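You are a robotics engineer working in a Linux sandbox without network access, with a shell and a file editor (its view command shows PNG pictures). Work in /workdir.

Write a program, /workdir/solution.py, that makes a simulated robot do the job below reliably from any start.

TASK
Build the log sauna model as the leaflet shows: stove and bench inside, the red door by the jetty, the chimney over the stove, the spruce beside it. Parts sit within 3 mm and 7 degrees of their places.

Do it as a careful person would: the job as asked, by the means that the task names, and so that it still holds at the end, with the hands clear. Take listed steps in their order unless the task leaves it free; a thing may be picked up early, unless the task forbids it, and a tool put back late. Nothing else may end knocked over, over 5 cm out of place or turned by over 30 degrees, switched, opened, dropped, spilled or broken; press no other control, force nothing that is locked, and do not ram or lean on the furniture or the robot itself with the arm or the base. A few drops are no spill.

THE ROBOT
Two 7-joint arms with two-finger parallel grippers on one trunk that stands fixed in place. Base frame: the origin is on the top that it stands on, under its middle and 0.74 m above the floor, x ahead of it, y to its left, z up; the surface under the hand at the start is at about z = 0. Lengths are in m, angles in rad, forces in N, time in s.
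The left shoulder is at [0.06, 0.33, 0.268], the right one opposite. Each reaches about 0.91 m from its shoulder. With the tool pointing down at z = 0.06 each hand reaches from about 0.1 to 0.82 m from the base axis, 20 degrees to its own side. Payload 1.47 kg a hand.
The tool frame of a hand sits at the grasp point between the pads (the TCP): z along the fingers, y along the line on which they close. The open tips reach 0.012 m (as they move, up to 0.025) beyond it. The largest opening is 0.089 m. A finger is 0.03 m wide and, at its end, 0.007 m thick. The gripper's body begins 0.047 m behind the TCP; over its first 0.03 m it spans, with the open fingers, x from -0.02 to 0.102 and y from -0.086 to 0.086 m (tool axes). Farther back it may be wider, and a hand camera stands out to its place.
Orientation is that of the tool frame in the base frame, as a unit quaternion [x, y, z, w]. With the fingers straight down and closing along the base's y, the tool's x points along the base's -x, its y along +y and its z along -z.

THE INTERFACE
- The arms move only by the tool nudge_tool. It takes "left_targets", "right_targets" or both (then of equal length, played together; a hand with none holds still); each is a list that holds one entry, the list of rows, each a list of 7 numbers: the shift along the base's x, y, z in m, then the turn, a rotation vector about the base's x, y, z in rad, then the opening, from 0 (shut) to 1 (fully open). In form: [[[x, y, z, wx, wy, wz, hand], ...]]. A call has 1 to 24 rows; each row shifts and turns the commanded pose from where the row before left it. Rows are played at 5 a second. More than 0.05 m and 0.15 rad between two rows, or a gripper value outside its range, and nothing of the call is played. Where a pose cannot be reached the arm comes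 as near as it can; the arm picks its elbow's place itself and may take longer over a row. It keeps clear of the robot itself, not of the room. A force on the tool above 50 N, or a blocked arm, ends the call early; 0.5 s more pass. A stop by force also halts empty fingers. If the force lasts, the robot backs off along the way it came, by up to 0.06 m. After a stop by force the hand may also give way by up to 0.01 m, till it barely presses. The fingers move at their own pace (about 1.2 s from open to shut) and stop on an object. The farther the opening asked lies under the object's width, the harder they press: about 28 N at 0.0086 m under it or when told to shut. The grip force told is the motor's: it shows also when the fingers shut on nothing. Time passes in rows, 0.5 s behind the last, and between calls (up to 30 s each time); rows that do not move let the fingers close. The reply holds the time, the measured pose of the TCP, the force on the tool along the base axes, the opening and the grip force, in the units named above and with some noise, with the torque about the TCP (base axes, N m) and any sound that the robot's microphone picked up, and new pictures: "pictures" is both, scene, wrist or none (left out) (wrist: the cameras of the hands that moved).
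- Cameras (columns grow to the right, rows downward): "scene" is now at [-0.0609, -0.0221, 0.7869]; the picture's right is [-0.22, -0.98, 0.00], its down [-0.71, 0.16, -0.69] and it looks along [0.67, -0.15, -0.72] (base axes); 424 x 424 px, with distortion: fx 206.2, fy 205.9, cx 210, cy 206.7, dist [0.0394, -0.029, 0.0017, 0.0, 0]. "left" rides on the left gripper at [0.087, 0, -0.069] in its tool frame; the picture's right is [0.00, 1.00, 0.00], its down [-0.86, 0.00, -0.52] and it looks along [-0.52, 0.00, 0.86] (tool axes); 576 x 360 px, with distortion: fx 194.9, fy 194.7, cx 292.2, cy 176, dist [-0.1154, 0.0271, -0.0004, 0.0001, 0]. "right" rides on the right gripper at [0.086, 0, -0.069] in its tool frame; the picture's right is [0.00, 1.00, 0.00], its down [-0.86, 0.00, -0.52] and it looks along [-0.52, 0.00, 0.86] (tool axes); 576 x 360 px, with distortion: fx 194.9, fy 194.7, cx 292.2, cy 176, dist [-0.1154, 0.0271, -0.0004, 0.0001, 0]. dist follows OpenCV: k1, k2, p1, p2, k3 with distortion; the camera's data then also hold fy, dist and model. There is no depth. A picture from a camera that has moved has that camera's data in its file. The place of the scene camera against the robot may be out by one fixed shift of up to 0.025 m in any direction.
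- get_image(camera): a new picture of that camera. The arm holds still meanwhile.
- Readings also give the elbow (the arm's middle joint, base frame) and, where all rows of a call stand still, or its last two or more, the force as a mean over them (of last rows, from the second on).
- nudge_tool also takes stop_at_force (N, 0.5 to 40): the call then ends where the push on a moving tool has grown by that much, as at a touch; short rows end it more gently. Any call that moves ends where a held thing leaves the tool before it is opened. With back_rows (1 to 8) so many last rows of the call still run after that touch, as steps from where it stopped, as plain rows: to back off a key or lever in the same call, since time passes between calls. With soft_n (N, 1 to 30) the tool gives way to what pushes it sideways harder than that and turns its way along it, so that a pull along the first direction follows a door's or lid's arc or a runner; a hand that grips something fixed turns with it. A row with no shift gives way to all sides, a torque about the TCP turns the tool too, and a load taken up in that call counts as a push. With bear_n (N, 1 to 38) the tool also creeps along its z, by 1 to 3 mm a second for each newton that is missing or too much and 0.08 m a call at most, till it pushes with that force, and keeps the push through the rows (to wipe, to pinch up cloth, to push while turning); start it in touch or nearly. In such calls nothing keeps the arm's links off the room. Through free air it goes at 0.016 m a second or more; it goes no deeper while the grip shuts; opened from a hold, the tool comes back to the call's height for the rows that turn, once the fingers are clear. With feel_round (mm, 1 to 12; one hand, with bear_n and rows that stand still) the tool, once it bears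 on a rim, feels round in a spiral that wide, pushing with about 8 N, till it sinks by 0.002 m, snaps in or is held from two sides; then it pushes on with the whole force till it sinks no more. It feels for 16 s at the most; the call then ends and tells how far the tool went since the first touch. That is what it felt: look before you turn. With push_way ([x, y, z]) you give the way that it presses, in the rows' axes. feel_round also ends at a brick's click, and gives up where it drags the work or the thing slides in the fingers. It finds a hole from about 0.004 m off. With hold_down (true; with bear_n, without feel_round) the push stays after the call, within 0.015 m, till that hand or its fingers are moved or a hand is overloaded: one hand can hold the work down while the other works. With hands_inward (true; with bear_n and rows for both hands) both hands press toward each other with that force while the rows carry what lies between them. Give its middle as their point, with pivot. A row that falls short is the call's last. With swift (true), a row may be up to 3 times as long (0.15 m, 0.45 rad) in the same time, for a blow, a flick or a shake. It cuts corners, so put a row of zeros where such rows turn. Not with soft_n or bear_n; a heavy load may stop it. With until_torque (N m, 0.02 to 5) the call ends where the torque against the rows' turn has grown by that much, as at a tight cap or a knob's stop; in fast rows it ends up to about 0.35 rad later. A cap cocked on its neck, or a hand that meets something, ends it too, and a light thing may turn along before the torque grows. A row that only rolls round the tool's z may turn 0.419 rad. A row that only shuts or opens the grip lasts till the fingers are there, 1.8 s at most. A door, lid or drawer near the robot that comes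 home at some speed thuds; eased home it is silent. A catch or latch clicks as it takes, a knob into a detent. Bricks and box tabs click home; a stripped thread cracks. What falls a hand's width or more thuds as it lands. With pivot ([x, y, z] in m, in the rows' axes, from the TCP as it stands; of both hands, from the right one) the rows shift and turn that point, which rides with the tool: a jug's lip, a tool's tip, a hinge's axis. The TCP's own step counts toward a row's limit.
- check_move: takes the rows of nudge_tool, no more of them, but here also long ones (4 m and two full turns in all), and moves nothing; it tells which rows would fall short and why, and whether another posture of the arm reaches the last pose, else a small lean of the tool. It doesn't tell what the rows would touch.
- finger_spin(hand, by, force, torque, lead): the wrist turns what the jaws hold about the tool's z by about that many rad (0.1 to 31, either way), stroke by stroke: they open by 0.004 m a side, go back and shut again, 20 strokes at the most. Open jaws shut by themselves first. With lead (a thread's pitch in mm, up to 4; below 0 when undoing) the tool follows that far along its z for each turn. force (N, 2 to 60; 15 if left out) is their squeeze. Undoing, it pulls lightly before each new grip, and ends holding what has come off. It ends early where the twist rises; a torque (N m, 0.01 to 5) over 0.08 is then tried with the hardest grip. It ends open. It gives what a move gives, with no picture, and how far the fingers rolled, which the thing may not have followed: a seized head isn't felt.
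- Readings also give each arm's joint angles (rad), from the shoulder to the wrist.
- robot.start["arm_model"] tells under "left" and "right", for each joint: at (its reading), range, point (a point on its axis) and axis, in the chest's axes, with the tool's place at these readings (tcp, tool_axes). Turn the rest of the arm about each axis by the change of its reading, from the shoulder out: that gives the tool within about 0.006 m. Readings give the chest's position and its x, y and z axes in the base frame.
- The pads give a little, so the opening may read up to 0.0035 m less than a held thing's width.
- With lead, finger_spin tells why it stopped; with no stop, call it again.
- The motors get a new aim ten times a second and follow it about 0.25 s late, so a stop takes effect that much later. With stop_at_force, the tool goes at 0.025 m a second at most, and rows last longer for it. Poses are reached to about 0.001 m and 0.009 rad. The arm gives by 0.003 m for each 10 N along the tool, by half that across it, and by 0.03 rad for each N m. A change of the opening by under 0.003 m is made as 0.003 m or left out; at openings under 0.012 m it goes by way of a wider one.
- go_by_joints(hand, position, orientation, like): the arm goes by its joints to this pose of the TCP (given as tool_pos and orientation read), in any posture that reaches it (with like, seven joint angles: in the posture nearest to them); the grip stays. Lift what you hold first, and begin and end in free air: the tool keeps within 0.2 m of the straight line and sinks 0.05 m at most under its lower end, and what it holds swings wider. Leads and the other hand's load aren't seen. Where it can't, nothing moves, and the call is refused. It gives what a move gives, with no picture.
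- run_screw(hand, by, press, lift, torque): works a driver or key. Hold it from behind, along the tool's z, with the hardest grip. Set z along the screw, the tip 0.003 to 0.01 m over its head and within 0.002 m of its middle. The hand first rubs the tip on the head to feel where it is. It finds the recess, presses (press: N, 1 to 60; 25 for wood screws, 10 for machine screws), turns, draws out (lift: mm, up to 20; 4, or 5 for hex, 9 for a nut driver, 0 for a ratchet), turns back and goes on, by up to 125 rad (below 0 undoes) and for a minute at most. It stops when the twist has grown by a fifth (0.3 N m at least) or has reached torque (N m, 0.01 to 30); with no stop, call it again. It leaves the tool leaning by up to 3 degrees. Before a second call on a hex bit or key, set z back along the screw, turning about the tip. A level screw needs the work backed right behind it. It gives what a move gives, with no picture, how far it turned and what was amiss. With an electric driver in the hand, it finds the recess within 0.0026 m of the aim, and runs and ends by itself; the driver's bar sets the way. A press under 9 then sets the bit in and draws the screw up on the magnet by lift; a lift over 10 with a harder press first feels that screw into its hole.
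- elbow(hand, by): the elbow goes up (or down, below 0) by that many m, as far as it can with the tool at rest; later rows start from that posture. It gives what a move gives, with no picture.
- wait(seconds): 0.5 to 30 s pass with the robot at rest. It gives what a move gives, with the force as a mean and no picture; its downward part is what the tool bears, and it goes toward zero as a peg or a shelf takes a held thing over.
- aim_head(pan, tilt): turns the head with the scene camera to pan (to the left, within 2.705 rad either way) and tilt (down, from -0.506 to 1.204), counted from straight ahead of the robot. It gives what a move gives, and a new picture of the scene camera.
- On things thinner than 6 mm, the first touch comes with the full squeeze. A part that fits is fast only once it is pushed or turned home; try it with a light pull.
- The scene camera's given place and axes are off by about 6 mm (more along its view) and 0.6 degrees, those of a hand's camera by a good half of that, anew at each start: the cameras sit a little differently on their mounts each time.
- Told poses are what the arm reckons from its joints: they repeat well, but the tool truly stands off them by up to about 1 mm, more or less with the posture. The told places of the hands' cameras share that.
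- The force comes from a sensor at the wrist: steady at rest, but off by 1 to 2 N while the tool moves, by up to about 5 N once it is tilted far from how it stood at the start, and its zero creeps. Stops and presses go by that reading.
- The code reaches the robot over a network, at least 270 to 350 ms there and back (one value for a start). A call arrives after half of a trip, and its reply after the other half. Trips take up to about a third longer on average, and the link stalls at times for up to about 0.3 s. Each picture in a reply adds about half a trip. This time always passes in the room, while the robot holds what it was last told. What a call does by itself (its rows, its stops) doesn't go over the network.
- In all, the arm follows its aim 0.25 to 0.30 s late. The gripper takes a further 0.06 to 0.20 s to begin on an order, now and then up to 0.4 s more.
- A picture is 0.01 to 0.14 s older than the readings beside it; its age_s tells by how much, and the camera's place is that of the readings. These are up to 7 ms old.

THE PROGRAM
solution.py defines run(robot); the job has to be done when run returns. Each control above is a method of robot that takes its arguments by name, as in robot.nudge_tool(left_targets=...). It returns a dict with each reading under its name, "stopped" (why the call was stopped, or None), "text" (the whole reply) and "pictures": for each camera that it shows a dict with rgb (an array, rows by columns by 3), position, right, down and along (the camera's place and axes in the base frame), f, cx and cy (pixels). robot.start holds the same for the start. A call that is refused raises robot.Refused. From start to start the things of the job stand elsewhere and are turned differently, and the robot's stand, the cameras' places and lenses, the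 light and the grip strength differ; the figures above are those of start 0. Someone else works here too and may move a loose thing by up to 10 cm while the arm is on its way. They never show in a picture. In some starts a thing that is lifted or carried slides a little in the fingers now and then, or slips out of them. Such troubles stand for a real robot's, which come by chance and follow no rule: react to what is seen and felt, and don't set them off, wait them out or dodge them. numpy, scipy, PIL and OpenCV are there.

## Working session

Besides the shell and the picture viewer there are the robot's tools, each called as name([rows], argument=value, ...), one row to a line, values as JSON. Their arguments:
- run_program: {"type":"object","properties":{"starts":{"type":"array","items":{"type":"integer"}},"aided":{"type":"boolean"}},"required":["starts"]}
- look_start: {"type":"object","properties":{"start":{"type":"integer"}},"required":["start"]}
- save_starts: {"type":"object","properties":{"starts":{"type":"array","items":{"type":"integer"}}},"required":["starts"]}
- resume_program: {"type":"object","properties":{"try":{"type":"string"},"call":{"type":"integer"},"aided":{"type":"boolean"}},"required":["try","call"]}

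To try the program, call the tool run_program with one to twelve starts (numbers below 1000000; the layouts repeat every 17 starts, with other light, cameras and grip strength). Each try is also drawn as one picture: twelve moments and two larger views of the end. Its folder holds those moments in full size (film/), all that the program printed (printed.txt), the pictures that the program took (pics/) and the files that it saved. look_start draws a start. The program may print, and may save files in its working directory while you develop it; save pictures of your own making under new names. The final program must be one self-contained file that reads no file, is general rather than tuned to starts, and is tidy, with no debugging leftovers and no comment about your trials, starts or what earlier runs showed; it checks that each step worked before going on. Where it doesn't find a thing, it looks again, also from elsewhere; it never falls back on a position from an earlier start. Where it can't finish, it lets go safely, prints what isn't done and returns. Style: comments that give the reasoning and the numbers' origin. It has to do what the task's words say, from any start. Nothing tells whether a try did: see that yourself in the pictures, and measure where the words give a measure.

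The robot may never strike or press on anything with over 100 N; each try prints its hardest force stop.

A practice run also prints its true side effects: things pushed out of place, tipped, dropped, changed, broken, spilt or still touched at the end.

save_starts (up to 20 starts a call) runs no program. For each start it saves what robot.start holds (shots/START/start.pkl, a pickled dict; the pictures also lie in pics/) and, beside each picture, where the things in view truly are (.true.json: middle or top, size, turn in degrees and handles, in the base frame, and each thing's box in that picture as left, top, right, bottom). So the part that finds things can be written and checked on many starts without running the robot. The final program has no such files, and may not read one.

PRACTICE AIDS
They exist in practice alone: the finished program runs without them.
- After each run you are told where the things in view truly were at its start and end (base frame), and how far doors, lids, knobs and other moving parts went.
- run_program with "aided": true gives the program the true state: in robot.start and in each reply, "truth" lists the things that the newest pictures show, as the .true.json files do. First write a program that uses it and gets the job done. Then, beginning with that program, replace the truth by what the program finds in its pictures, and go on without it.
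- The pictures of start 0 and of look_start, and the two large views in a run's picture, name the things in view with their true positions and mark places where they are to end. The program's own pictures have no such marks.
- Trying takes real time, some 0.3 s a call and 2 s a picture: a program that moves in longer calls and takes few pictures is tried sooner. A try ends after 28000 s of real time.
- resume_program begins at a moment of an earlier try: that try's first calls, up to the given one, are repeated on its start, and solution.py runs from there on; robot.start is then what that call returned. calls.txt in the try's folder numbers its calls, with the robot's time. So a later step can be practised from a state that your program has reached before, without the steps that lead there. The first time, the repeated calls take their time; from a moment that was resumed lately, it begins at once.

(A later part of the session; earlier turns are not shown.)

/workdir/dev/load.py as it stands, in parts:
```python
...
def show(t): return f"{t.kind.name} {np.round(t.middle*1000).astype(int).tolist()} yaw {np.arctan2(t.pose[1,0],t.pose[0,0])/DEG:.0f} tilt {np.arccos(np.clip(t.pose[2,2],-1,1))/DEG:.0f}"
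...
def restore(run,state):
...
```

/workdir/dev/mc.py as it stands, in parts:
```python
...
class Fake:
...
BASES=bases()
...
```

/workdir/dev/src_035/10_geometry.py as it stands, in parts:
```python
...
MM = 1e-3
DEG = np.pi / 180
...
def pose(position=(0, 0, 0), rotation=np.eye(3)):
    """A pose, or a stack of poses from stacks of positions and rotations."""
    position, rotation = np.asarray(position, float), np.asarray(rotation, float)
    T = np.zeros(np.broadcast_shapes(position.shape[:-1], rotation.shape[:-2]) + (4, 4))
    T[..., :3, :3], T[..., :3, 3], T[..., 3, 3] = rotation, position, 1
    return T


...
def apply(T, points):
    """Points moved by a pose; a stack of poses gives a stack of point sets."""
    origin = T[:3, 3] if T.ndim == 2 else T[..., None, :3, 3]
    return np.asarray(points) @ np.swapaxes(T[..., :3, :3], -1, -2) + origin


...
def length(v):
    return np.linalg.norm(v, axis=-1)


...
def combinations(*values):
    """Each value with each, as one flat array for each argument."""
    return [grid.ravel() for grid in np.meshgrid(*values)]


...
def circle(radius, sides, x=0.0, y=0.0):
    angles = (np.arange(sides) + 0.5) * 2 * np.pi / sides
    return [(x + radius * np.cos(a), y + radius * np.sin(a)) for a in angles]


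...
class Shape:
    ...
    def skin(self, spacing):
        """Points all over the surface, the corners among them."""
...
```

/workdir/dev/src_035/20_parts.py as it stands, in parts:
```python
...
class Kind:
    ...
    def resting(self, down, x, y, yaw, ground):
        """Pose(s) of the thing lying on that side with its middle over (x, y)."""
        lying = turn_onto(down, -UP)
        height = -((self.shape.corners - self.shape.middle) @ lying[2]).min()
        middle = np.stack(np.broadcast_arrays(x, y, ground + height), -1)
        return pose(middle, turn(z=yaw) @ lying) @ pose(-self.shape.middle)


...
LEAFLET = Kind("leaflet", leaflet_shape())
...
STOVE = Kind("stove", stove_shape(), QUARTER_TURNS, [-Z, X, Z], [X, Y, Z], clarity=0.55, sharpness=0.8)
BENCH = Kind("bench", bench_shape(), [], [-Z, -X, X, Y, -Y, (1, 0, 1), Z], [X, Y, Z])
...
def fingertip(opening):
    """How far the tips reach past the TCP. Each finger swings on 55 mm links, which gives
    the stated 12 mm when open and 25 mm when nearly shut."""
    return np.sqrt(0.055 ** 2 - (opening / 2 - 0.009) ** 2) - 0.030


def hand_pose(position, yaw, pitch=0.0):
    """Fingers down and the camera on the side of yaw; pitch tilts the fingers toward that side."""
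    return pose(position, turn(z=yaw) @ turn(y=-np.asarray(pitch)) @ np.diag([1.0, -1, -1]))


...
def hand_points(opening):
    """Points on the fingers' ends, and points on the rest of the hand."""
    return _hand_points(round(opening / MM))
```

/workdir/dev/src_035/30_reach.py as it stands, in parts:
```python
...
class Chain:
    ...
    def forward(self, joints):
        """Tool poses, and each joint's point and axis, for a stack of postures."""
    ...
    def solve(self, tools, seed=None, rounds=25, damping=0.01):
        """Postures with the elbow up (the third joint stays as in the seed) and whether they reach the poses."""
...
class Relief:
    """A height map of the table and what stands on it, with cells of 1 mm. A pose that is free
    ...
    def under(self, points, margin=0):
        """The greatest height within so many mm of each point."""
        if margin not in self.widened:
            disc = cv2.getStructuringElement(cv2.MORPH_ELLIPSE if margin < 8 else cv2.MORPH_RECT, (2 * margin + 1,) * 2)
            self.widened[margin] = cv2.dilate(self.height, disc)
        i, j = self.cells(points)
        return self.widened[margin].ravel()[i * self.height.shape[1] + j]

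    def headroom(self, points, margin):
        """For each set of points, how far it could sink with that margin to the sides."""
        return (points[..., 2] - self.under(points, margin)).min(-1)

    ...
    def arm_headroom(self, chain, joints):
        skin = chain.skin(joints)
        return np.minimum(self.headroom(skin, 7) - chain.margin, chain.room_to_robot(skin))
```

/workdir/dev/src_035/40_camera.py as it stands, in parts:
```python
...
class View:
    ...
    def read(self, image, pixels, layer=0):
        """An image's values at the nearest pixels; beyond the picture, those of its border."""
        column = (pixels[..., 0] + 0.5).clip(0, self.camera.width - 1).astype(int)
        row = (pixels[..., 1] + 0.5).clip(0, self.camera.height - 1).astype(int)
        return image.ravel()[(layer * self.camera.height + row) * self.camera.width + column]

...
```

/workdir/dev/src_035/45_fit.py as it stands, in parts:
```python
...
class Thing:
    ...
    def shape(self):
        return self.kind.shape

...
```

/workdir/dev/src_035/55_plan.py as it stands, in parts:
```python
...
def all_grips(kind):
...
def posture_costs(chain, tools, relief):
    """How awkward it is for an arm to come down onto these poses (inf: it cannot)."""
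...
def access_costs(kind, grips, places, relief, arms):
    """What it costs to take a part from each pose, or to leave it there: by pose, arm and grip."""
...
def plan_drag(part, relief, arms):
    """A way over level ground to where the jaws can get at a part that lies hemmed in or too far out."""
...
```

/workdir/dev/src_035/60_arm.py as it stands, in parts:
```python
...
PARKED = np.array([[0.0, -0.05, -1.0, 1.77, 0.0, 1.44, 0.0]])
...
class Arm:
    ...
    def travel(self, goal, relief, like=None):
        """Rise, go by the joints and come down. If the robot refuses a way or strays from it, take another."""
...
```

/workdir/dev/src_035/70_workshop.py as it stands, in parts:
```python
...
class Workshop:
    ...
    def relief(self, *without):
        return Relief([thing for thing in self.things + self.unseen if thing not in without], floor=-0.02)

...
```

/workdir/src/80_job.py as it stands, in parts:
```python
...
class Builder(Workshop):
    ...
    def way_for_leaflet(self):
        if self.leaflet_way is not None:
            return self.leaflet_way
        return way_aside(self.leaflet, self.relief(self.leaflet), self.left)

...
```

View /workdir/v/a.png

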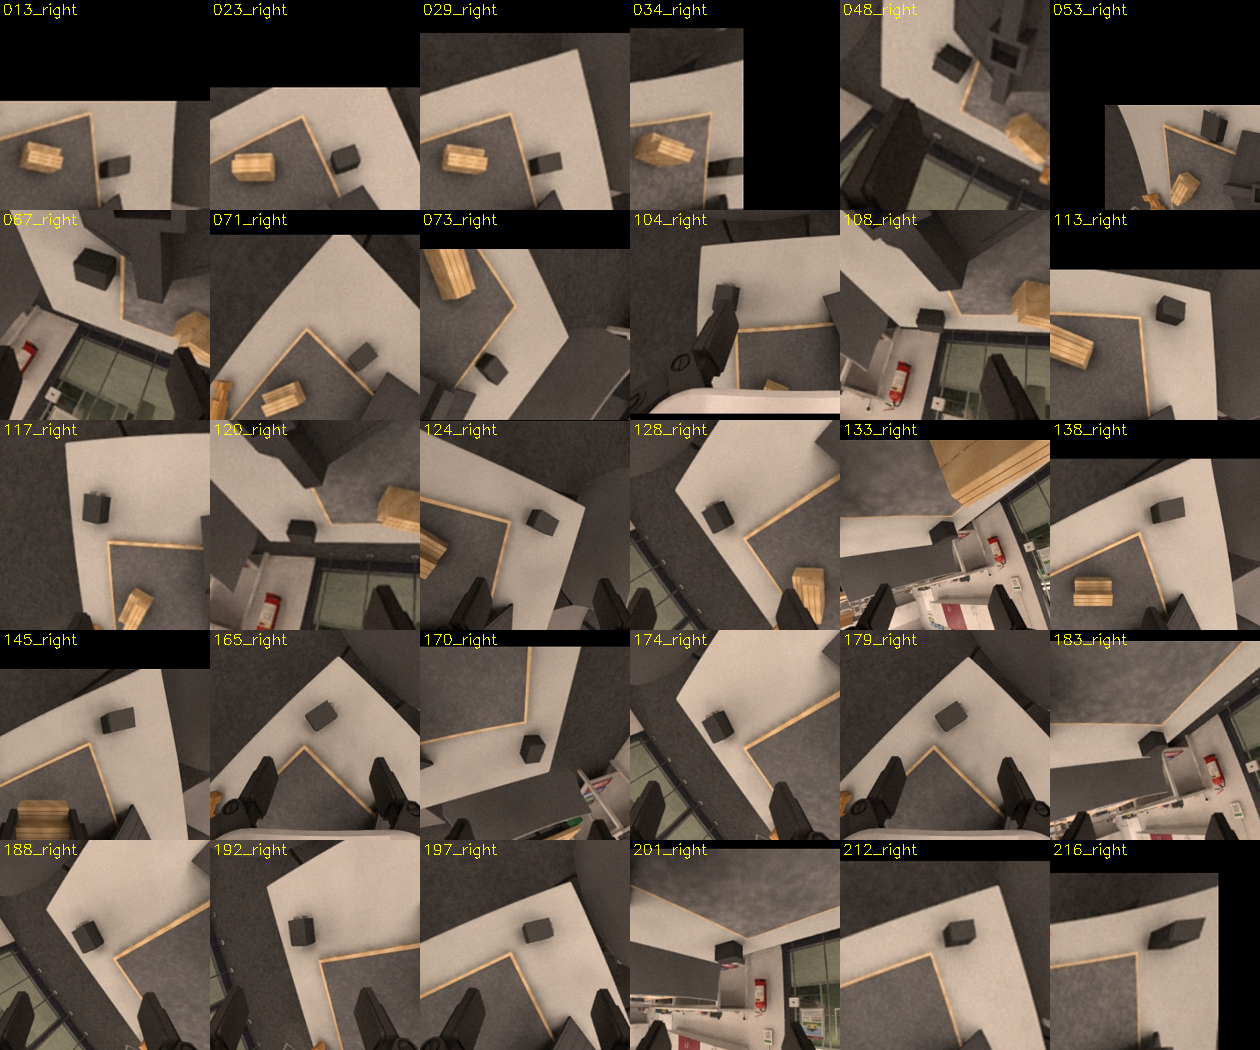

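```bash
cd /workdir && cat dev/mc.py dev/fake.py; cat dev/load.py | head -40
```

```text
exec(open('/workdir/dev/load.py').read())
import traceback, collections, builtins
class Fake:
    class Refused(Exception): pass
    def __init__(s,j):
        s.ch={a.side:a.chain for a in j.arms}; s.state={}; s.n=0; s.held={'left':0,'right':0}; s.notes=[]
        for a in j.arms:
            a.offset=np.zeros(6); s.set(a.side,a.joints,a.chain.forward(a.joints[None])[0][0]); s.state[a.side+'_opening']=a.opening; s.state[a.side+'_force']=[0,0,0]; a.robot=s; a.read(s.state)
    def set(s,h,q,T):
        s.state[h+'_joint angles']=list(q); s.state[h+'_tool_pos']=list(T[:3,3]); s.state[h+'_orientation']=list(Rotation.from_matrix(T[:3,:3]).as_quat())
    def go_by_joints(s,hand,position,orientation,like):
        s.n+=1; s.set(hand,like,pose(position,Rotation.from_quat(orientation).as_matrix())); return {**s.state,'stopped':None}
    def nudge_tool(s,pictures=None,**k):
        s.n+=1
        for h in('left','right'):
            if h+'_targets' in k:
                T=pose(s.state[h+'_tool_pos'],Rotation.from_quat(s.state[h+'_orientation']).as_matrix()); rows=k[h+'_targets'][0]; q=np.array(s.state[h+'_joint angles'])
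                o=rows[-1][6]*FULL_OPENING
                if o>s.held[h]: s.held[h]=0
                s.state[h+'_opening']=max(o,s.held[h])
                if np.any(np.array(rows)[:,:6]):
                    for i,r in enumerate(rows):
                        T=twisted(T,np.array(r[:6]))
                        if i%6==5 or i==len(rows)-1: q=s.ch[h].solve(T[None],[q])[0][0]
                    c=s.ch[h]; F=c.forward(q[None])[0][0]
                    if gap(F,T)[0]>2*MM or np.minimum(q-c.low,c.high-q)[[0,1,2,4,5,6]].min()<-0.3: s.notes.append(f'short {h} {sys._getframe(4).f_code.co_name}/{sys._getframe(5).f_code.co_name} {gap(F,T)[0]*1000:.0f} {q.round(2)}')
                    s.set(h,q,T)
        return {**s.state,'stopped':None}
Arm.look=lambda a: SimpleNamespace(pose=a.pose@CAMERA_MOUNT)
_app=Arm.approach
Arm.approach=lambda a,goal,stops,way=UP,beyond=0,touch=4: _app(a,goal,stops[-1:],way,0,touch)
def _shut(j,arm,grip): arm.robot.held[arm.side]=grip.width; arm.open_to(0); return True
Builder.shut_on=_shut
Builder.confirm=lambda j,p,v: True
Builder.see_plinth=lambda j,v: None
Builder.toward_collar=lambda j,place,v,c: place
best_fit=lambda *a,**k: 0.95
refine=lambda *a,**k: collections.defaultdict(lambda:0.9)
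def see_load(arm,view):
    p=arm.load
    if RNG.random()<0.12: p.pose=shifted(p.pose,unit(-arm.pose[2,:3]*[1,0,1])*RNG.uniform(0,4*MM))
def _ex(j,part,views=()):
    views=list(views); part.examined+=1
    while len(views)<3: views.append(j.look_at(part.middle,0.06+0.4*part.shape.radius,views))
Builder.examine=_ex
def _fl(j): [j.look_down(j.right,0.47,j.leaflet.middle[1]+a,0.22,0.0) for a in (0.15,-0.05)]
Builder.find_leaflet=_fl
def _sv(j): j.sweep(); j.surveyed=True
Builder.survey=_sv
Builder.take_stock=lambda j: setattr(j,'stock_taken',True)
OUT=[]
def print(*a,**k):
    if str(a[0]).startswith('Trying'):
        tb=traceback.extract_tb(sys.exc_info()[2]); OUT.append(f"{KIT[min(J.steps_open(),default=0)].name}: {a[0][20:]} [{'/'.join(f.name for f in tb[2:-1])}]"+('' if isinstance(sys.exc_info()[1],Trouble) else ' BUG '+traceback.format_exc()[-300:]))
def bases():
    out={}
    for d in sorted(glob.glob('/workdir/runs/02[0-8]*')):
        n=int(d.split('start')[1])
        for s in sorted(glob.glob(d+'/state*.pkl')):
            x=pickle.load(open(s,'rb'))
            if len(x['loose'])+len(x['built'])==17 and len(x['built'])<4 and sum(t['kind']=='door log' for t in x['loose']+x['built'])==3 and not any(a['load'] for a in x['arms']):
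                out.setdefault(n%17,(os.path.basename(d),int(s[-8:-4]))); break
    return out
def free_spot(j,part,make):
    relief=j.relief(part)
    for _ in range(300):
        p=make(relief); pts=apply(p,part.shape.skin(6*MM)); g=relief.under(pts)
        if relief.under(pts,3).max()-g.min()<MM and -0.003<g.min()<0.011: part.pose=shifted(p,(g.min()-pts[:,2].min())*UP); return True
def scene(seed):
    global RNG,J
    RNG=np.random.default_rng(seed); B=BASES; lay=sorted(B)[seed%len(B)]
    J=j=restore(*B[lay]); j.leaflet=next((t for t in j.fixtures if t.kind is LEAFLET),None); r=Fake(j)
    if getattr(j,'way_back',None) is not None: j.leaflet.pose=j.way_back[-1]; j.way_back=None; j.left.travel(j.left.chain.forward(PARKED)[0][0],Relief([]),PARKED)
    for a in j.arms: a.camera.white=1 if a.camera.white is None else a.camera.white
    hard=seed>=1000
    d=np.r_[RNG.uniform(-1,1,2)*(0.012 if hard else 0.003),0]
    for t in j.fixtures[1:]+j.loose: t.pose=shifted(t.pose,d)
    j.move_plinth(twisted(j.plinth.pose,[d[0]+RNG.uniform(-1,1)*(0.012 if hard else 0.002),d[1],0,0,0,RNG.uniform(-1,1)*(8 if hard else 1)*DEG]))
    what=[]
    for k in range(3):
        part=j.loose[RNG.integers(len(j.loose))]; y=j.plinth.middle[1]; m=part.middle
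        if k==0: mk=lambda rel: twisted(part.pose,[*RNG.uniform(-.07,.07,2),0,0,0,RNG.uniform(-.5,.5)])
        else: mk=lambda rel: part.kind.resting(part.kind.downs[RNG.integers(len(part.kind.downs))],RNG.uniform(0.36,0.70),y+RNG.uniform(-.42,.4),RNG.uniform(0,7),0)
        if free_spot(j,part,mk): what.append(show(part))
    return j,r,lay,what
BASES=bases()
if __name__=='__main__':
  for seed in range(int(sys.argv[1]),int(sys.argv[2])):
    t0=time.time(); OUT.clear(); j,r,lay,what=scene(seed); j.surveyed=False
    left=j.build(); j.withdraw()
    builtins.print(seed,'lay',lay,'OK' if not left else 'FAIL '+KIT[left[0]].name,r.n,f'{time.time()-t0:.0f}s',what if left or OUT else '',dict(collections.Counter(OUT)),r.notes[:3],flush=True)
exec(open('/workdir/dev/load.py').read())
class Stop(BaseException): pass
class Fake:
    """kinematic robot: goes where told; stops at the first picture"""
    class Refused(Exception): pass
    def __init__(s,start):
        s.start=start; s.state={k:v for k,v in start.items()}; s.ch={h:Chain(start,h) for h in('left','right')}; s.n=0; s.log=[]
    def set(s,h,q,T):
        s.state[h+'_joint angles']=list(q); s.state[h+'_tool_pos']=list(T[:3,3]); s.state[h+'_orientation']=list(Rotation.from_matrix(T[:3,:3]).as_quat())
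    def go_by_joints(s,hand,position,orientation,like):
        T=pose(position,Rotation.from_quat(orientation).as_matrix()); s.set(hand,like,T); s.log.append(('go',hand,np.round(position,3)))
        return {**s.state,'stopped':None}
    def nudge_tool(s,pictures=None,**k):
        if pictures: raise Stop
        for h in('left','right'):
            if h+'_targets' in k:
                T=pose(s.state[h+'_tool_pos'],Rotation.from_quat(s.state[h+'_orientation']).as_matrix())
                for r in k[h+'_targets'][0]: T=twisted(T,np.array(r[:6]))
                q=s.ch[h].solve(T[None],[s.state[h+'_joint angles']])[0][0]; s.set(h,q,T); s.log.append(('nudge',h,T[:3,3].round(3)))
        return {**s.state,'stopped':None}
import glob,pickle,time,sys,os
for _f in sorted(glob.glob('/workdir/src/*.py')): exec(compile(open(_f).read(),_f,'exec'))
np.set_printoptions(precision=3,suppress=True,linewidth=170)
def tile(ims,out,W=1900):
    rows=[];cur=[];x=0
    for im in ims:
        im=im[:,:W]
        if x+im.shape[1]>W: rows.append(cur);cur=[];x=0
        cur.append(im);x+=im.shape[1]
    rows.append(cur); o=[]; W=max(sum(i.shape[1] for i in r) for r in rows)
    for r in rows:
        h=max(i.shape[0] for i in r); a=np.zeros((h,W,3),'u1'); x=0
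        for i in r: a[:i.shape[0],x:x+i.shape[1]]=i; x+=i.shape[1]
        o.append(a)
    cv2.imwrite(out,np.vstack(o))
STARTS=(17,18,19,20,22,23,24,26,28,29,32,33)
def data(s,run='010'):
    d=pickle.load(open(f'/workdir/runs/{run}_start{s}/snaps.pkl','rb'))
    cams={h:Camera(d['start']['pictures'][h]) for h in ('left','right')}
    vs=[]
    for x in d['snaps']:
        v=View(cams[x['hand']],x['pic'],x['r'][x['hand']+'_opening']); v.tag=x['tag']; v.hand=x['hand']; v.r=x['r']; vs.append(v)
    return d['start'],cams,vs
def overlay(v,things,sc=2,roi=None,gain=1.2,only=None):
    if roi=='auto':
        uv=np.vstack([v.camera.project(apply(t.seen_from(v),t.shape.corners)) for t in (only or things)]); lo=np.clip(uv.min(0)-8,0,[560,340]).astype(int); hi=np.clip(uv.max(0)+8,lo+10,[575,359]).astype(int)
    elif roi is None: lo,hi=np.array([0,0]),np.array([576,360])
    else: lo,hi=np.array(roi[:2]),np.array(roi[2:])
    im=np.clip(v.rgb[...,::-1]*gain,0,255); im[~v.open_pixels,2]+=40
    im=cv2.resize(np.clip(im[lo[1]:hi[1],lo[0]:hi[0]],0,255).astype('u1'),None,fx=sc,fy=sc,interpolation=cv2.INTER_CUBIC)
    for t in things:
        i=visible_edges(v,t,things)
        for u in (v.camera.project(apply(t.seen_from(v),t.shape.edges.point[i]))-lo+.5)*sc-.5: cv2.circle(im,tuple(np.round(u*16).astype(int)),int(6+2*min(sc,4)),(255,255,0),-1,cv2.LINE_AA,4)
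    return im
def tw(T): return twist_between(np.eye(4),T)*1000
NAMES={'sauna plinth':PLINTH,'door log':DOOR_LOG,'long log':LONG_LOG,'short log':SHORT_LOG,'model gable':GABLE,'model roof':ROOF,'model stove':STOVE,'model sauna bench':BENCH,'model chimney':CHIMNEY,'model spruce':SPRUCE}
def calibrated(s):
    st,cams,vs=data(s)
    t=[t for t in st['truth'] if 'plinth' in t['name']][0]
    P=Thing(PLINTH,PLINTH.resting(-Z,*t['centre'][:2],t['yaw']*DEG,0)); f=f'/workdir/dev/cal{s}.pkl'
```

```bash
cd /workdir && cat src/30_reach.py
```

```text
# ---------------------------------------------------------------------------
# Reach and room
# ---------------------------------------------------------------------------

def link_points(spacing, rollers, collar, top=1.0):
    """Points on the hull of rollers (x, z, from y, to y, radius) and a collar (x, z, radius), up to a height."""
    corners = [(u, y, w) for x, z, y0, y1, radius in rollers for u, w in circle(radius, 12, x, z) for y in (y0, y1)]
    corners += [(collar[0], *p) for p in circle(collar[2], 12, 0, collar[1])]
    points = Shape([Solid(corners, "white")]).skin(spacing * MM)
    return points[points[:, 2] < top].astype(np.float32)


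# The links' hulls (mm, from pictures; x along the link, y along its hinge), each after the numbers of the
# joints that give its origin, its x and its y. The upper arm bulges to the left and the forearm to the right.
LINKS = ((0, 2, 1, link_points(13, [(0, 0, 40, 100, 50), (105, 0, -45, 100, 50)], (195, 0, 48), top=0.01)),
         (0, 2, 3, link_points(16, [(293, -52, 0, 70, 46)], (195, 0, 48), top=-0.01)),
         (3, 4, 3, link_points(16, [(0, 0, -90, 0, 45), (110, 77, -90, 30, 42)], (200, 77, 42), top=0.03)),
         (4, 4, 5, link_points(28, [(0, 0, -90, 70, 44)], (-142, 0, 42))),
         (5, 6, 5, link_points(28, [(0, 0, -45, 70, 44), (0, 76, -42, 42, 44)], (97, 76, 44))))


class Chain:
    """One arm's kinematics, from the model that the robot gives of itself."""

    def __init__(self, start, side):
        model = start["arm_model"][side]
        chest = pose(start["chest position"], np.transpose(start["chest axes"]))
        self.at = np.array(model["at"])
        self.points = apply(chest, model["point"])
        self.axes = unit(np.array(model["axis"]) @ chest[:3, :3].T)
        self.tool = chest @ pose(model["tcp"], Rotation.from_matrix(np.transpose(model["tool_axes"])).as_matrix())
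        self.shoulder = self.points[0]
        self.sense = np.sign(self.axes[0, 2])       # the left arm counts its odd joints the other way
        # Plans stay off the joints' ends, where the arm swings its elbow down to go on,
        # and off the straight elbow (0.4 rad), where it cannot follow a row.
        self.low, self.high = np.array(model["range"]).T + [[0.3], [-0.3]]
        self.low[3] = 0.6
        self.margin = 8 * MM        # the links touch things 4 mm before their hulls here do
        self.shunned = np.zeros((0, 7))     # postures that the arm has failed to get to

    def forward(self, joints):
        """Tool poses, and each joint's point and axis, for a stack of postures."""
        rotation, shift, points, axes = np.eye(3)[None], np.zeros((len(joints), 3)), [], []
        for point, axis, angle in zip(self.points, self.axes, (joints - self.at).T[..., None, None]):
            points.append(rotation @ point + shift)
            axes.append(np.broadcast_to(rotation @ axis, shift.shape))
            cross = np.cross(np.eye(3), axis)
            rotation = rotation @ (np.eye(3) + np.sin(angle) * cross + (1 - np.cos(angle)) * (cross @ cross))
            shift = points[-1] - rotation @ point
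        return pose(shift, rotation) @ self.tool, np.stack(points, 1), np.stack(axes, 1)

    def jacobians(self, joints):
        """Tool poses, and the tool's twist for a turn of each joint. A turn of 1 rad counts like a shift of 0.3 m."""
        tools, points, axes = self.forward(joints)
        return tools, np.concatenate([np.cross(axes, tools[:, None, :3, 3] - points), 0.3 * axes], 2)

    def agility(self, joints):
        """How well the tool can go in its worst direction. This falls to 0 with shoulder and wrist both straight."""
        return np.linalg.svd(self.jacobians(joints)[1], compute_uv=False)[:, -1]

    def solve(self, tools, seed=None, rounds=25, damping=0.01):
        """Postures with the elbow up (the third joint stays as in the seed) and whether they reach the poses."""
        joints = self.rough_postures(tools) if seed is None else np.array(seed, float)
        busy = np.arange(len(tools))
        for _ in range(rounds):
            reached, jacobian = self.jacobians(joints[busy])
            error = twist_between(reached, tools[busy]) * [1, 1, 1, 0.3, 0.3, 0.3]
            jacobian[:, 2] = 0
            damped = jacobian.transpose(0, 2, 1) @ jacobian + damping ** 2 * np.eye(6)
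            step = (jacobian @ np.linalg.solve(damped, error[..., None]))[..., 0]
            joints[busy] += step / np.maximum(1, np.abs(step).max(1, keepdims=True) / 0.5)
            joints[:, 3] = np.maximum(joints[:, 3], 0.5)
            busy = busy[length(error) > 0.5 * MM]
            if not len(busy):
                break
        joints[:, 6] = (joints[:, 6] + np.pi) % (2 * np.pi) - np.pi
        reaches = ((joints > self.low) & (joints < self.high)).all(1)
        reaches[busy] = False
        return joints, reaches

    def rough_postures(self, tools):
        """A half-bent arm that faces each pose's wrist, with the hand rolled to suit."""
        way = apply(tools, [[0, 0, -0.25]])[:, 0] - self.shoulder
        joints = np.tile([0, 0.3, 0, 1.6, 0, 1.2, 0], (len(tools), 1))
        heading = np.arctan2(way[:, 1], way[:, 0])
        # Turned to the right, the shoulder's bulge would face the leaflet: there the third joint takes a share.
        share = 0.7 * np.clip(heading + 0.15, -1, 0)
        joints[:, 0], joints[:, 2] = self.sense * (heading - share), self.sense * share
        roll = Rotation.from_matrix((inverse(self.forward(joints)[0]) @ tools)[:, :3, :3]).as_quat()
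        joints[:, 6] = self.sense * 2 * np.arctan(roll[:, 2] / (roll[:, 3] + 1e-12))
        return joints

    def skin(self, joints):
        """Points on the arm's links, for a stack of postures."""
        _, points, axes = self.forward(joints)
        frames = ((points[:, origin], self.sense * axes[:, along], axes[:, hinge], link)
                  for origin, along, hinge, link in LINKS)
        return np.concatenate([apply(pose(origin, np.stack([x, y, np.cross(x, y)], -1)).astype(np.float32), link)
                               for origin, x, y, link in frames], 1)

    def room_to_robot(self, skin):
        """How far these points stay from the other arm, parked upright over its shoulder, and from the head's mast."""
        columns = ((self.shoulder[0], -self.shoulder[1], 0.095), (-0.06, 0, 0.075))
        return np.min([np.hypot(skin[..., 0] - x, skin[..., 1] - y).min(-1) - radius for x, y, radius in columns], 0)

    def shun(self, posture):
        self.shunned = np.vstack([self.shunned, posture])

    def distrust(self, joints):
        """A cost for postures like those that the arm has failed to get to."""
        return 10 * np.exp(-(length(joints[:, None, :6] - self.shunned[:, :6]) / 0.3) ** 2).sum(1)


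class Relief:
    """A height map of the table and what stands on it, with cells of 1 mm. A pose that is free
    in such a map can also be reached from straight above, which is how the hands come and go."""

    def __init__(self, things, area=((0.1, 0.85), (-1.2, 1.0)), floor=0.0):
        self.corner, self.floor = np.array(area)[:, 0], floor
        self.height = np.full(np.rint(np.ptp(area, axis=1) / MM).astype(int), floor, np.float32)
        self.widened = {0: self.height}
        for thing in things:
            self.add(thing)

    def add(self, thing):
        self.widened = {0: self.height}
        for solid in thing.shape.solids:
            self.add_solid(solid, thing.pose)

    def add_solid(self, solid, place):
        (i0, i1), (j0, j1) = ((cells.min(), cells.max() + 1) for cells in self.cells(apply(place, solid.corners)))
        x, y = np.ogrid[i0:i1, j0:j1]
        x, y = x * MM + self.corner[0], y * MM + self.corner[1]
        top, bottom = np.inf, -np.inf
        for a, b, c, d in solid.planes @ inverse(place):
            z = -(a * x + b * y + d) / (c + 1e-12)
            top, bottom = (np.minimum(top, z), bottom) if c + 1e-12 > 0 else (top, np.maximum(bottom, z))
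        window = self.height[i0:i1, j0:j1]
        np.maximum(window, np.where(top >= bottom, top, self.floor), out=window, casting="unsafe")

    def cells(self, points):
        return [((points[..., k] - corner) / MM + 0.5).clip(0, size - 1).astype(int)
                for k, (corner, size) in enumerate(zip(self.corner.tolist(), self.height.shape))]

    def under(self, points, margin=0):
        """The greatest height within so many mm of each point."""
        if margin not in self.widened:
            disc = cv2.getStructuringElement(cv2.MORPH_ELLIPSE if margin < 8 else cv2.MORPH_RECT, (2 * margin + 1,) * 2)
            self.widened[margin] = cv2.dilate(self.height, disc)
        i, j = self.cells(points)
        return self.widened[margin].ravel()[i * self.height.shape[1] + j]

    def headroom(self, points, margin):
        """For each set of points, how far it could sink with that margin to the sides."""
        return (points[..., 2] - self.under(points, margin)).min(-1)

    def let_down(self, shape, place, pivot):
        """The pose in which a thing comes to rest if its weight acts at the pivot: it may lean on a tray's edge."""
        for _ in range(3):
            points = apply(place, shape.skin(4 * MM))
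            centre = apply(place, shape.middle) + pivot
            lifts = np.c_[np.ones(len(points)), (points - centre)[:, :2]]
            lift, slope_x, slope_y = linprog([1, 0, 0], -lifts, points[:, 2] - self.under(points),
                                             bounds=[(None, None), (-0.15, 0.15), (-0.15, 0.15)]).x
            place = twisted(pose(centre), [0, 0, lift, slope_y, -slope_x, 0]) @ pose(-centre) @ place
        return place

    def arm_headroom(self, chain, joints):
        skin = chain.skin(joints)
        return np.minimum(self.headroom(skin, 7) - chain.margin, chain.room_to_robot(skin))
```

```bash
cd /workdir && cat > dev/t110.py <<'E'
import sys; sys.argv=['x']; __name__='m'
exec(open('/workdir/dev/mc.py').read())
print=builtins.print
print(BASES.get(8))
def world(stove=(0.693,-0.963,81),aside=True,bench=True):
    global J,RNG
    RNG=np.random.default_rng(0)
    J=j=restore(*BASES[8]); j.leaflet=next((t for t in j.fixtures if t.kind is LEAFLET),None); r=Fake(j)
    if getattr(j,'way_back',None) is not None: j.leaflet.pose=j.way_back[-1]; j.way_back=None; j.left.travel(j.left.chain.forward(PARKED)[0][0],Relief([]),PARKED)
    for a in j.arms: a.camera.white=1 if a.camera.white is None else a.camera.white
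    s=next(t for t in j.loose+j.built if t.kind is STOVE)
    if s in j.built: j.built.remove(s); j.loose.append(s)
    s.pose=STOVE.resting(X,stove[0],stove[1],stove[2]*DEG,0)
    if aside:
        j.leaflet_way=j.way_for_leaflet(); j.leaflet.pose=j.leaflet_way[-1]
    return j,s
E
cat > dev/t110a.py <<'E'
exec(open('/workdir/dev/t110.py').read())
j,s=world()
for t in j.things: print(show(t))
print(s.pose, j.leaflet.pose)
E
OMP_NUM_THREADS=1 python dev/t110a.py; sed -n 40,80p dev/load.py | grep -n "def restore" -A16; grep -n "def resting" -A10 src/20_parts.py; grep -n "def hand_pose" -A8 src/*.py; grep -n "def hand_shape" -A24 src/*.py;  grep -n "def hand_points" -A14 src/*.py
```

```text
('024_start42', 81)
table [474, -316, 0] yaw 0 tilt 0
leaflet [214, -718, 130] yaw -10 tilt 0
narrow tray [531, -212, 4] yaw 0 tilt 0
wide tray [533, -765, 4] yaw 0 tilt 0
plinth [556, -444, 15] yaw -166 tilt 0
long log [624, -214, 19] yaw 90 tilt 0
long log [536, -214, 19] yaw 90 tilt 0
long log [448, -214, 19] yaw 90 tilt 0
door log [580, -214, 19] yaw 90 tilt 0
door log [492, -214, 19] yaw 90 tilt 1
door log [669, -215, 19] yaw 90 tilt 1
bench [645, -840, 25] yaw -25 tilt 0
gable [469, -675, 30] yaw 90 tilt 0
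short log [606, -675, 19] yaw 90 tilt 0
short log [514, -675, 19] yaw 90 tilt 0
short log [694, -739, 16] yaw 118 tilt 6
gable [409, -648, 30] yaw -112 tilt 0
short log [560, -675, 19] yaw 90 tilt 1
chimney [388, -235, 30] yaw 60 tilt 0
roof [477, -900, 34] yaw 11 tilt 4
spruce [403, -174, 41] yaw 1 tilt 0
stove [693, -963, 11] yaw 81 tilt 90
[[ 0.    -0.988  0.156  0.69 ]
 [ 0.     0.156  0.988 -0.98 ]
 [-1.     0.     0.     0.011]
 [ 0.     0.     0.     1.   ]] [[ 0.985  0.174  0.     0.296]
 [-0.174  0.985  0.    -0.733]
 [ 0.     0.     1.    -0.   ]
 [ 0.     0.     0.     1.   ]]
28:def restore(run,state):
29-    r=_R(); r.start=pickle.load(open(f'/workdir/runs/{run}/start.pkl','rb')); j=Builder(r)
30-    kinds={k.name:k for k in globals().values() if isinstance(k,Kind)}
31-    def f(x):
32-        k=kinds.get(x['kind']) or Kind(x['kind'],Shape([Solid(x['corners']/MM,'white')]),[],[-Z])
33-        t=Thing(k,x['pose']); vars(t).update({a:b for a,b in x.items() if a not in('kind','corners')}); return t
34-    d=state if isinstance(state,dict) else pickle.load(open(f'/workdir/runs/{run}/state{state:04d}.pkl','rb'))
35-    j.plinth=d['plinth'] and f(d['plinth']); vars(j).update(d.get('flags',{}))
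36-    for n in ('fixtures','loose','built','unseen'): setattr(j,n,[f(x) for x in d[n]])
37-    for a,x in zip(j.arms,d['arms']):
38-        vars(a).update({k:v for k,v in x.items() if k not in('load','correction','white')})
39-        a.load=x['load'] and f(x['load']); a.camera.correction,a.camera.white=x['correction'],x['white']
40-    return j
41-def looks(run,lo,hi=None):
141:    def resting(self, down, x, y, yaw, ground):
142-        """Pose(s) of the thing lying on that side with its middle over (x, y)."""
143-        lying = turn_onto(down, -UP)
144-        height = -((self.shape.corners - self.shape.middle) @ lying[2]).min()
145-        middle = np.stack(np.broadcast_arrays(x, y, ground + height), -1)
146-        return pose(middle, turn(z=yaw) @ lying) @ pose(-self.shape.middle)
147-
148-
149-X, Y, Z = np.eye(3)
150-HALF_TURNS = [turn(*np.pi * axis) for axis in (X, Y, Z)]
151-QUARTER_TURNS = [turn(z=k * np.pi / 2) for k in (1, 2, 3)]
src/20_parts.py:205:def hand_pose(position, yaw, pitch=0.0):
src/20_parts.py-206-    """Fingers down and the camera on the side of yaw; pitch tilts the fingers toward that side."""
src/20_parts.py-207-    return pose(position, turn(z=yaw) @ turn(y=-np.asarray(pitch)) @ np.diag([1.0, -1, -1]))
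src/20_parts.py-208-
src/20_parts.py-209-
src/20_parts.py-210-@functools.cache
src/20_parts.py-211-def _hand_shape(opening_mm):
src/20_parts.py-212-    def link(a, b, radius, half_width):
src/20_parts.py-213-        return prism(circle(radius, 8, *a) + circle(radius, 8, *b), -half_width, half_width, "finger")
src/20_parts.py:233:def hand_shape(opening):
src/20_parts.py-234-    return _hand_shape(round(opening / MM))
src/20_parts.py-235-
src/20_parts.py-236-
src/20_parts.py-237-@functools.cache
src/20_parts.py-238-def _hand_points(opening_mm):
src/20_parts.py-239-    solids = _hand_shape(opening_mm).solids
src/20_parts.py-240-    pads = Shape([solid for solid in solids if solid.colour == "pad"]).skin(6 * MM)
src/20_parts.py-241-    rest = Shape([solid for solid in solids if solid.colour != "pad"]).skin(14 * MM)
src/20_parts.py-242-    return pads.astype(np.float32), rest.astype(np.float32)
src/20_parts.py-243-
src/20_parts.py-244-
src/20_parts.py-245-def hand_points(opening):
src/20_parts.py-246-    """Points on the fingers' ends, and points on the rest of the hand."""
src/20_parts.py-247-    return _hand_points(round(opening / MM))
src/20_parts.py-248-
src/20_parts.py-249-
src/20_parts.py:245:def hand_points(opening):
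src/20_parts.py-246-    """Points on the fingers' ends, and points on the rest of the hand."""
src/20_parts.py-247-    return _hand_points(round(opening / MM))
src/20_parts.py-248-
src/20_parts.py-249-
```

```bash
cd /workdir && cat > dev/t110b.py <<'E'
exec(open('/workdir/dev/t110.py').read())
j,s=world()
j.loose=[t for t in j.loose if t.kind is not BENCH]
arm=j.right; ch=arm.chain
def diag(relief,label):
    part=s; alone, centre = Relief([part]), apply(part.pose, part.shape.balance)
    spots = centre + MM * np.array([(0, 0, 0)] + [(*p, 0) for r in (5, 9) for p in circle(r, 8)])
    spots[:, 2] = alone.under(spots)
    spots = spots[spots[:, 2] > spots[:, 2].max() - MM]
    spot, yaw, pitch = combinations(np.arange(len(spots)), np.arange(24) * 15 * DEG, np.arange(-7, 8) * 10 * DEG)
    tools = hand_pose(spots[spot], yaw, pitch) @ pose(np.outer(np.sign(pitch), 0.016 * X) - fingertip(0) * Z)
    pads, rest = (apply(tools, points) for points in hand_points(0))
    clear = (relief.headroom(pads, 3) > 2 * MM) & (relief.headroom(rest, 6) > 6 * MM)
    near=length(apply(tools, [[0, 0, -0.22]])[:, 0] - ch.shoulder)
    q,ok=ch.solve(tools)
    print(label,len(tools),'clear',clear.sum(),'near',(near<0.78).sum(),'reach',ok.sum(),'both',(ok&clear).sum())
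    i=np.flatnonzero(ok&clear); h=relief.arm_headroom(ch,q[i]); c=posture_costs(ch,tools[i],relief)
    for k in np.argsort(-h)[:6]:
        sk=ch.skin(q[i[[k]]])[0]; w=(sk[:,2]-relief.under(sk,7)).argmin()
        print('  yaw',round(yaw[i[k]]/DEG),'pitch',round(pitch[i[k]]/DEG),q[i[k]],'room',round(h[k]*1000),sk[w],c[k])
diag(j.relief(s),'all')
diag(Relief([]),'empty')
g=all_grips(STOVE)
for lab,rel in (('all',j.relief(s)),('empty',Relief([]))):
    c=access_costs(STOVE,g,s.pose[None],rel,[arm]); print(lab,'grips',np.isfinite(c).sum(),c.min())
m=plan_drag(s,j.relief(s),j.arms); print(m.cost)
print([ (t.kind.name, round(length(t.middle-s.middle)-t.shape.radius-s.shape.radius,3)) for t in j.loose if length(t.middle-s.middle)<0.35])
E
time OMP_NUM_THREADS=1 python dev/t110b.py
```

```text
('024_start42', 81)
all 6120 clear 5396 near 810 reach 0 both 0
empty 6120 clear 5304 near 810 reach 0 both 0
all grips 0 inf
empty grips 0 inf
inf
[('short log', np.float64(0.218)), ('short log', np.float64(0.256)), ('short log', np.float64(0.14)), ('short log', np.float64(0.234)), ('roof', np.float64(0.088)), ('stove', np.float64(-0.045))]
real	0m4.979s
user	0m4.554s
sys	0m0.365s
```

```bash
cd /workdir && cat > dev/t110c.py <<'E'
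exec(open('/workdir/dev/t110.py').read())
j,s=world()
ch=j.right.chain; print(ch.shoulder, ch.low, ch.high)
# planar: reach of tip at heights
q2,q4,q6=combinations(np.arange(0.8,2.05,0.005),np.array([0.4,0.5,0.6]),np.arange(-1.0,1.2,0.03))
Q=np.zeros((len(q2),7)); Q[:,1]=q2;Q[:,3]=q4;Q[:,5]=q6
T=ch.forward(Q)[0]; tip=apply(T,[[0,0,fingertip(0)]])[:,0]; r=length((tip-ch.shoulder)[:,:2]); slant=np.arccos(-T[:,2,2])/DEG
for z in (0.012,0.022,0.035):
  for e in (0.4,0.5,0.6):
    m=np.flatnonzero((abs(tip[:,2]-z)<0.002)&(q4==e)); k=m[r[m].argmax()]; print(z,e,r[k].round(3),slant[k].round(),Q[k])
print(length((s.middle-ch.shoulder)[:2]), fingertip(0), fingertip(0.03))
for sl in (30,40,50,60,70):
    m=np.flatnonzero((abs(tip[:,2]-0.022)<0.002)&(q4==0.6)&(abs(slant-sl)<1.5)); k=m[r[m].argmax()]; print(sl,r[k].round(3),Q[k])
E
time OMP_NUM_THREADS=1 python dev/t110c.py
```

```text
('024_start42', 81)
[ 0.06  -0.33   0.268] [-2.754 -1.725 -2.754  0.6   -2.754 -1.358 -2.754] [2.754 1.759 2.754 2.859 2.754 2.807 2.754]
0.012 0.4 0.895 59.0 [0.   1.67 0.   0.4  0.   0.05 0.  ]
0.012 0.5 0.894 60.0 [ 0.    1.63  0.    0.5   0.   -0.04  0.  ]
0.012 0.6 0.891 57.0 [ 0.     1.555  0.     0.6    0.    -0.01   0.   ]
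0.022 0.4 0.898 58.0 [0.   1.65 0.   0.4  0.   0.08 0.  ]
0.022 0.5 0.897 60.0 [ 0.    1.61  0.    0.5   0.   -0.01  0.  ]
0.022 0.6 0.894 61.0 [ 0.    1.57  0.    0.6   0.   -0.1   0.  ]
0.035 0.4 0.901 60.0 [0.    1.645 0.    0.4   0.    0.05  0.   ]
0.035 0.5 0.9 61.0 [ 0.     1.595  0.     0.5    0.    -0.01   0.   ]
0.035 0.6 0.898 62.0 [ 0.     1.555  0.     0.6    0.    -0.1    0.   ]
0.89505577479842 0.024258639865002145 0.02467174773134658
30 0.846 [0.    1.365 0.    0.6   0.    0.65  0.   ]
40 0.873 [0.    1.425 0.    0.6   0.    0.41  0.   ]
50 0.89 [0.   1.49 0.   0.6  0.   0.17 0.  ]
60 0.894 [ 0.    1.57  0.    0.6   0.   -0.1   0.  ]
70 0.887 [ 0.     1.635  0.     0.6    0.    -0.31   0.   ]
real	0m0.972s
user	0m0.816s
sys	0m0.136s
```

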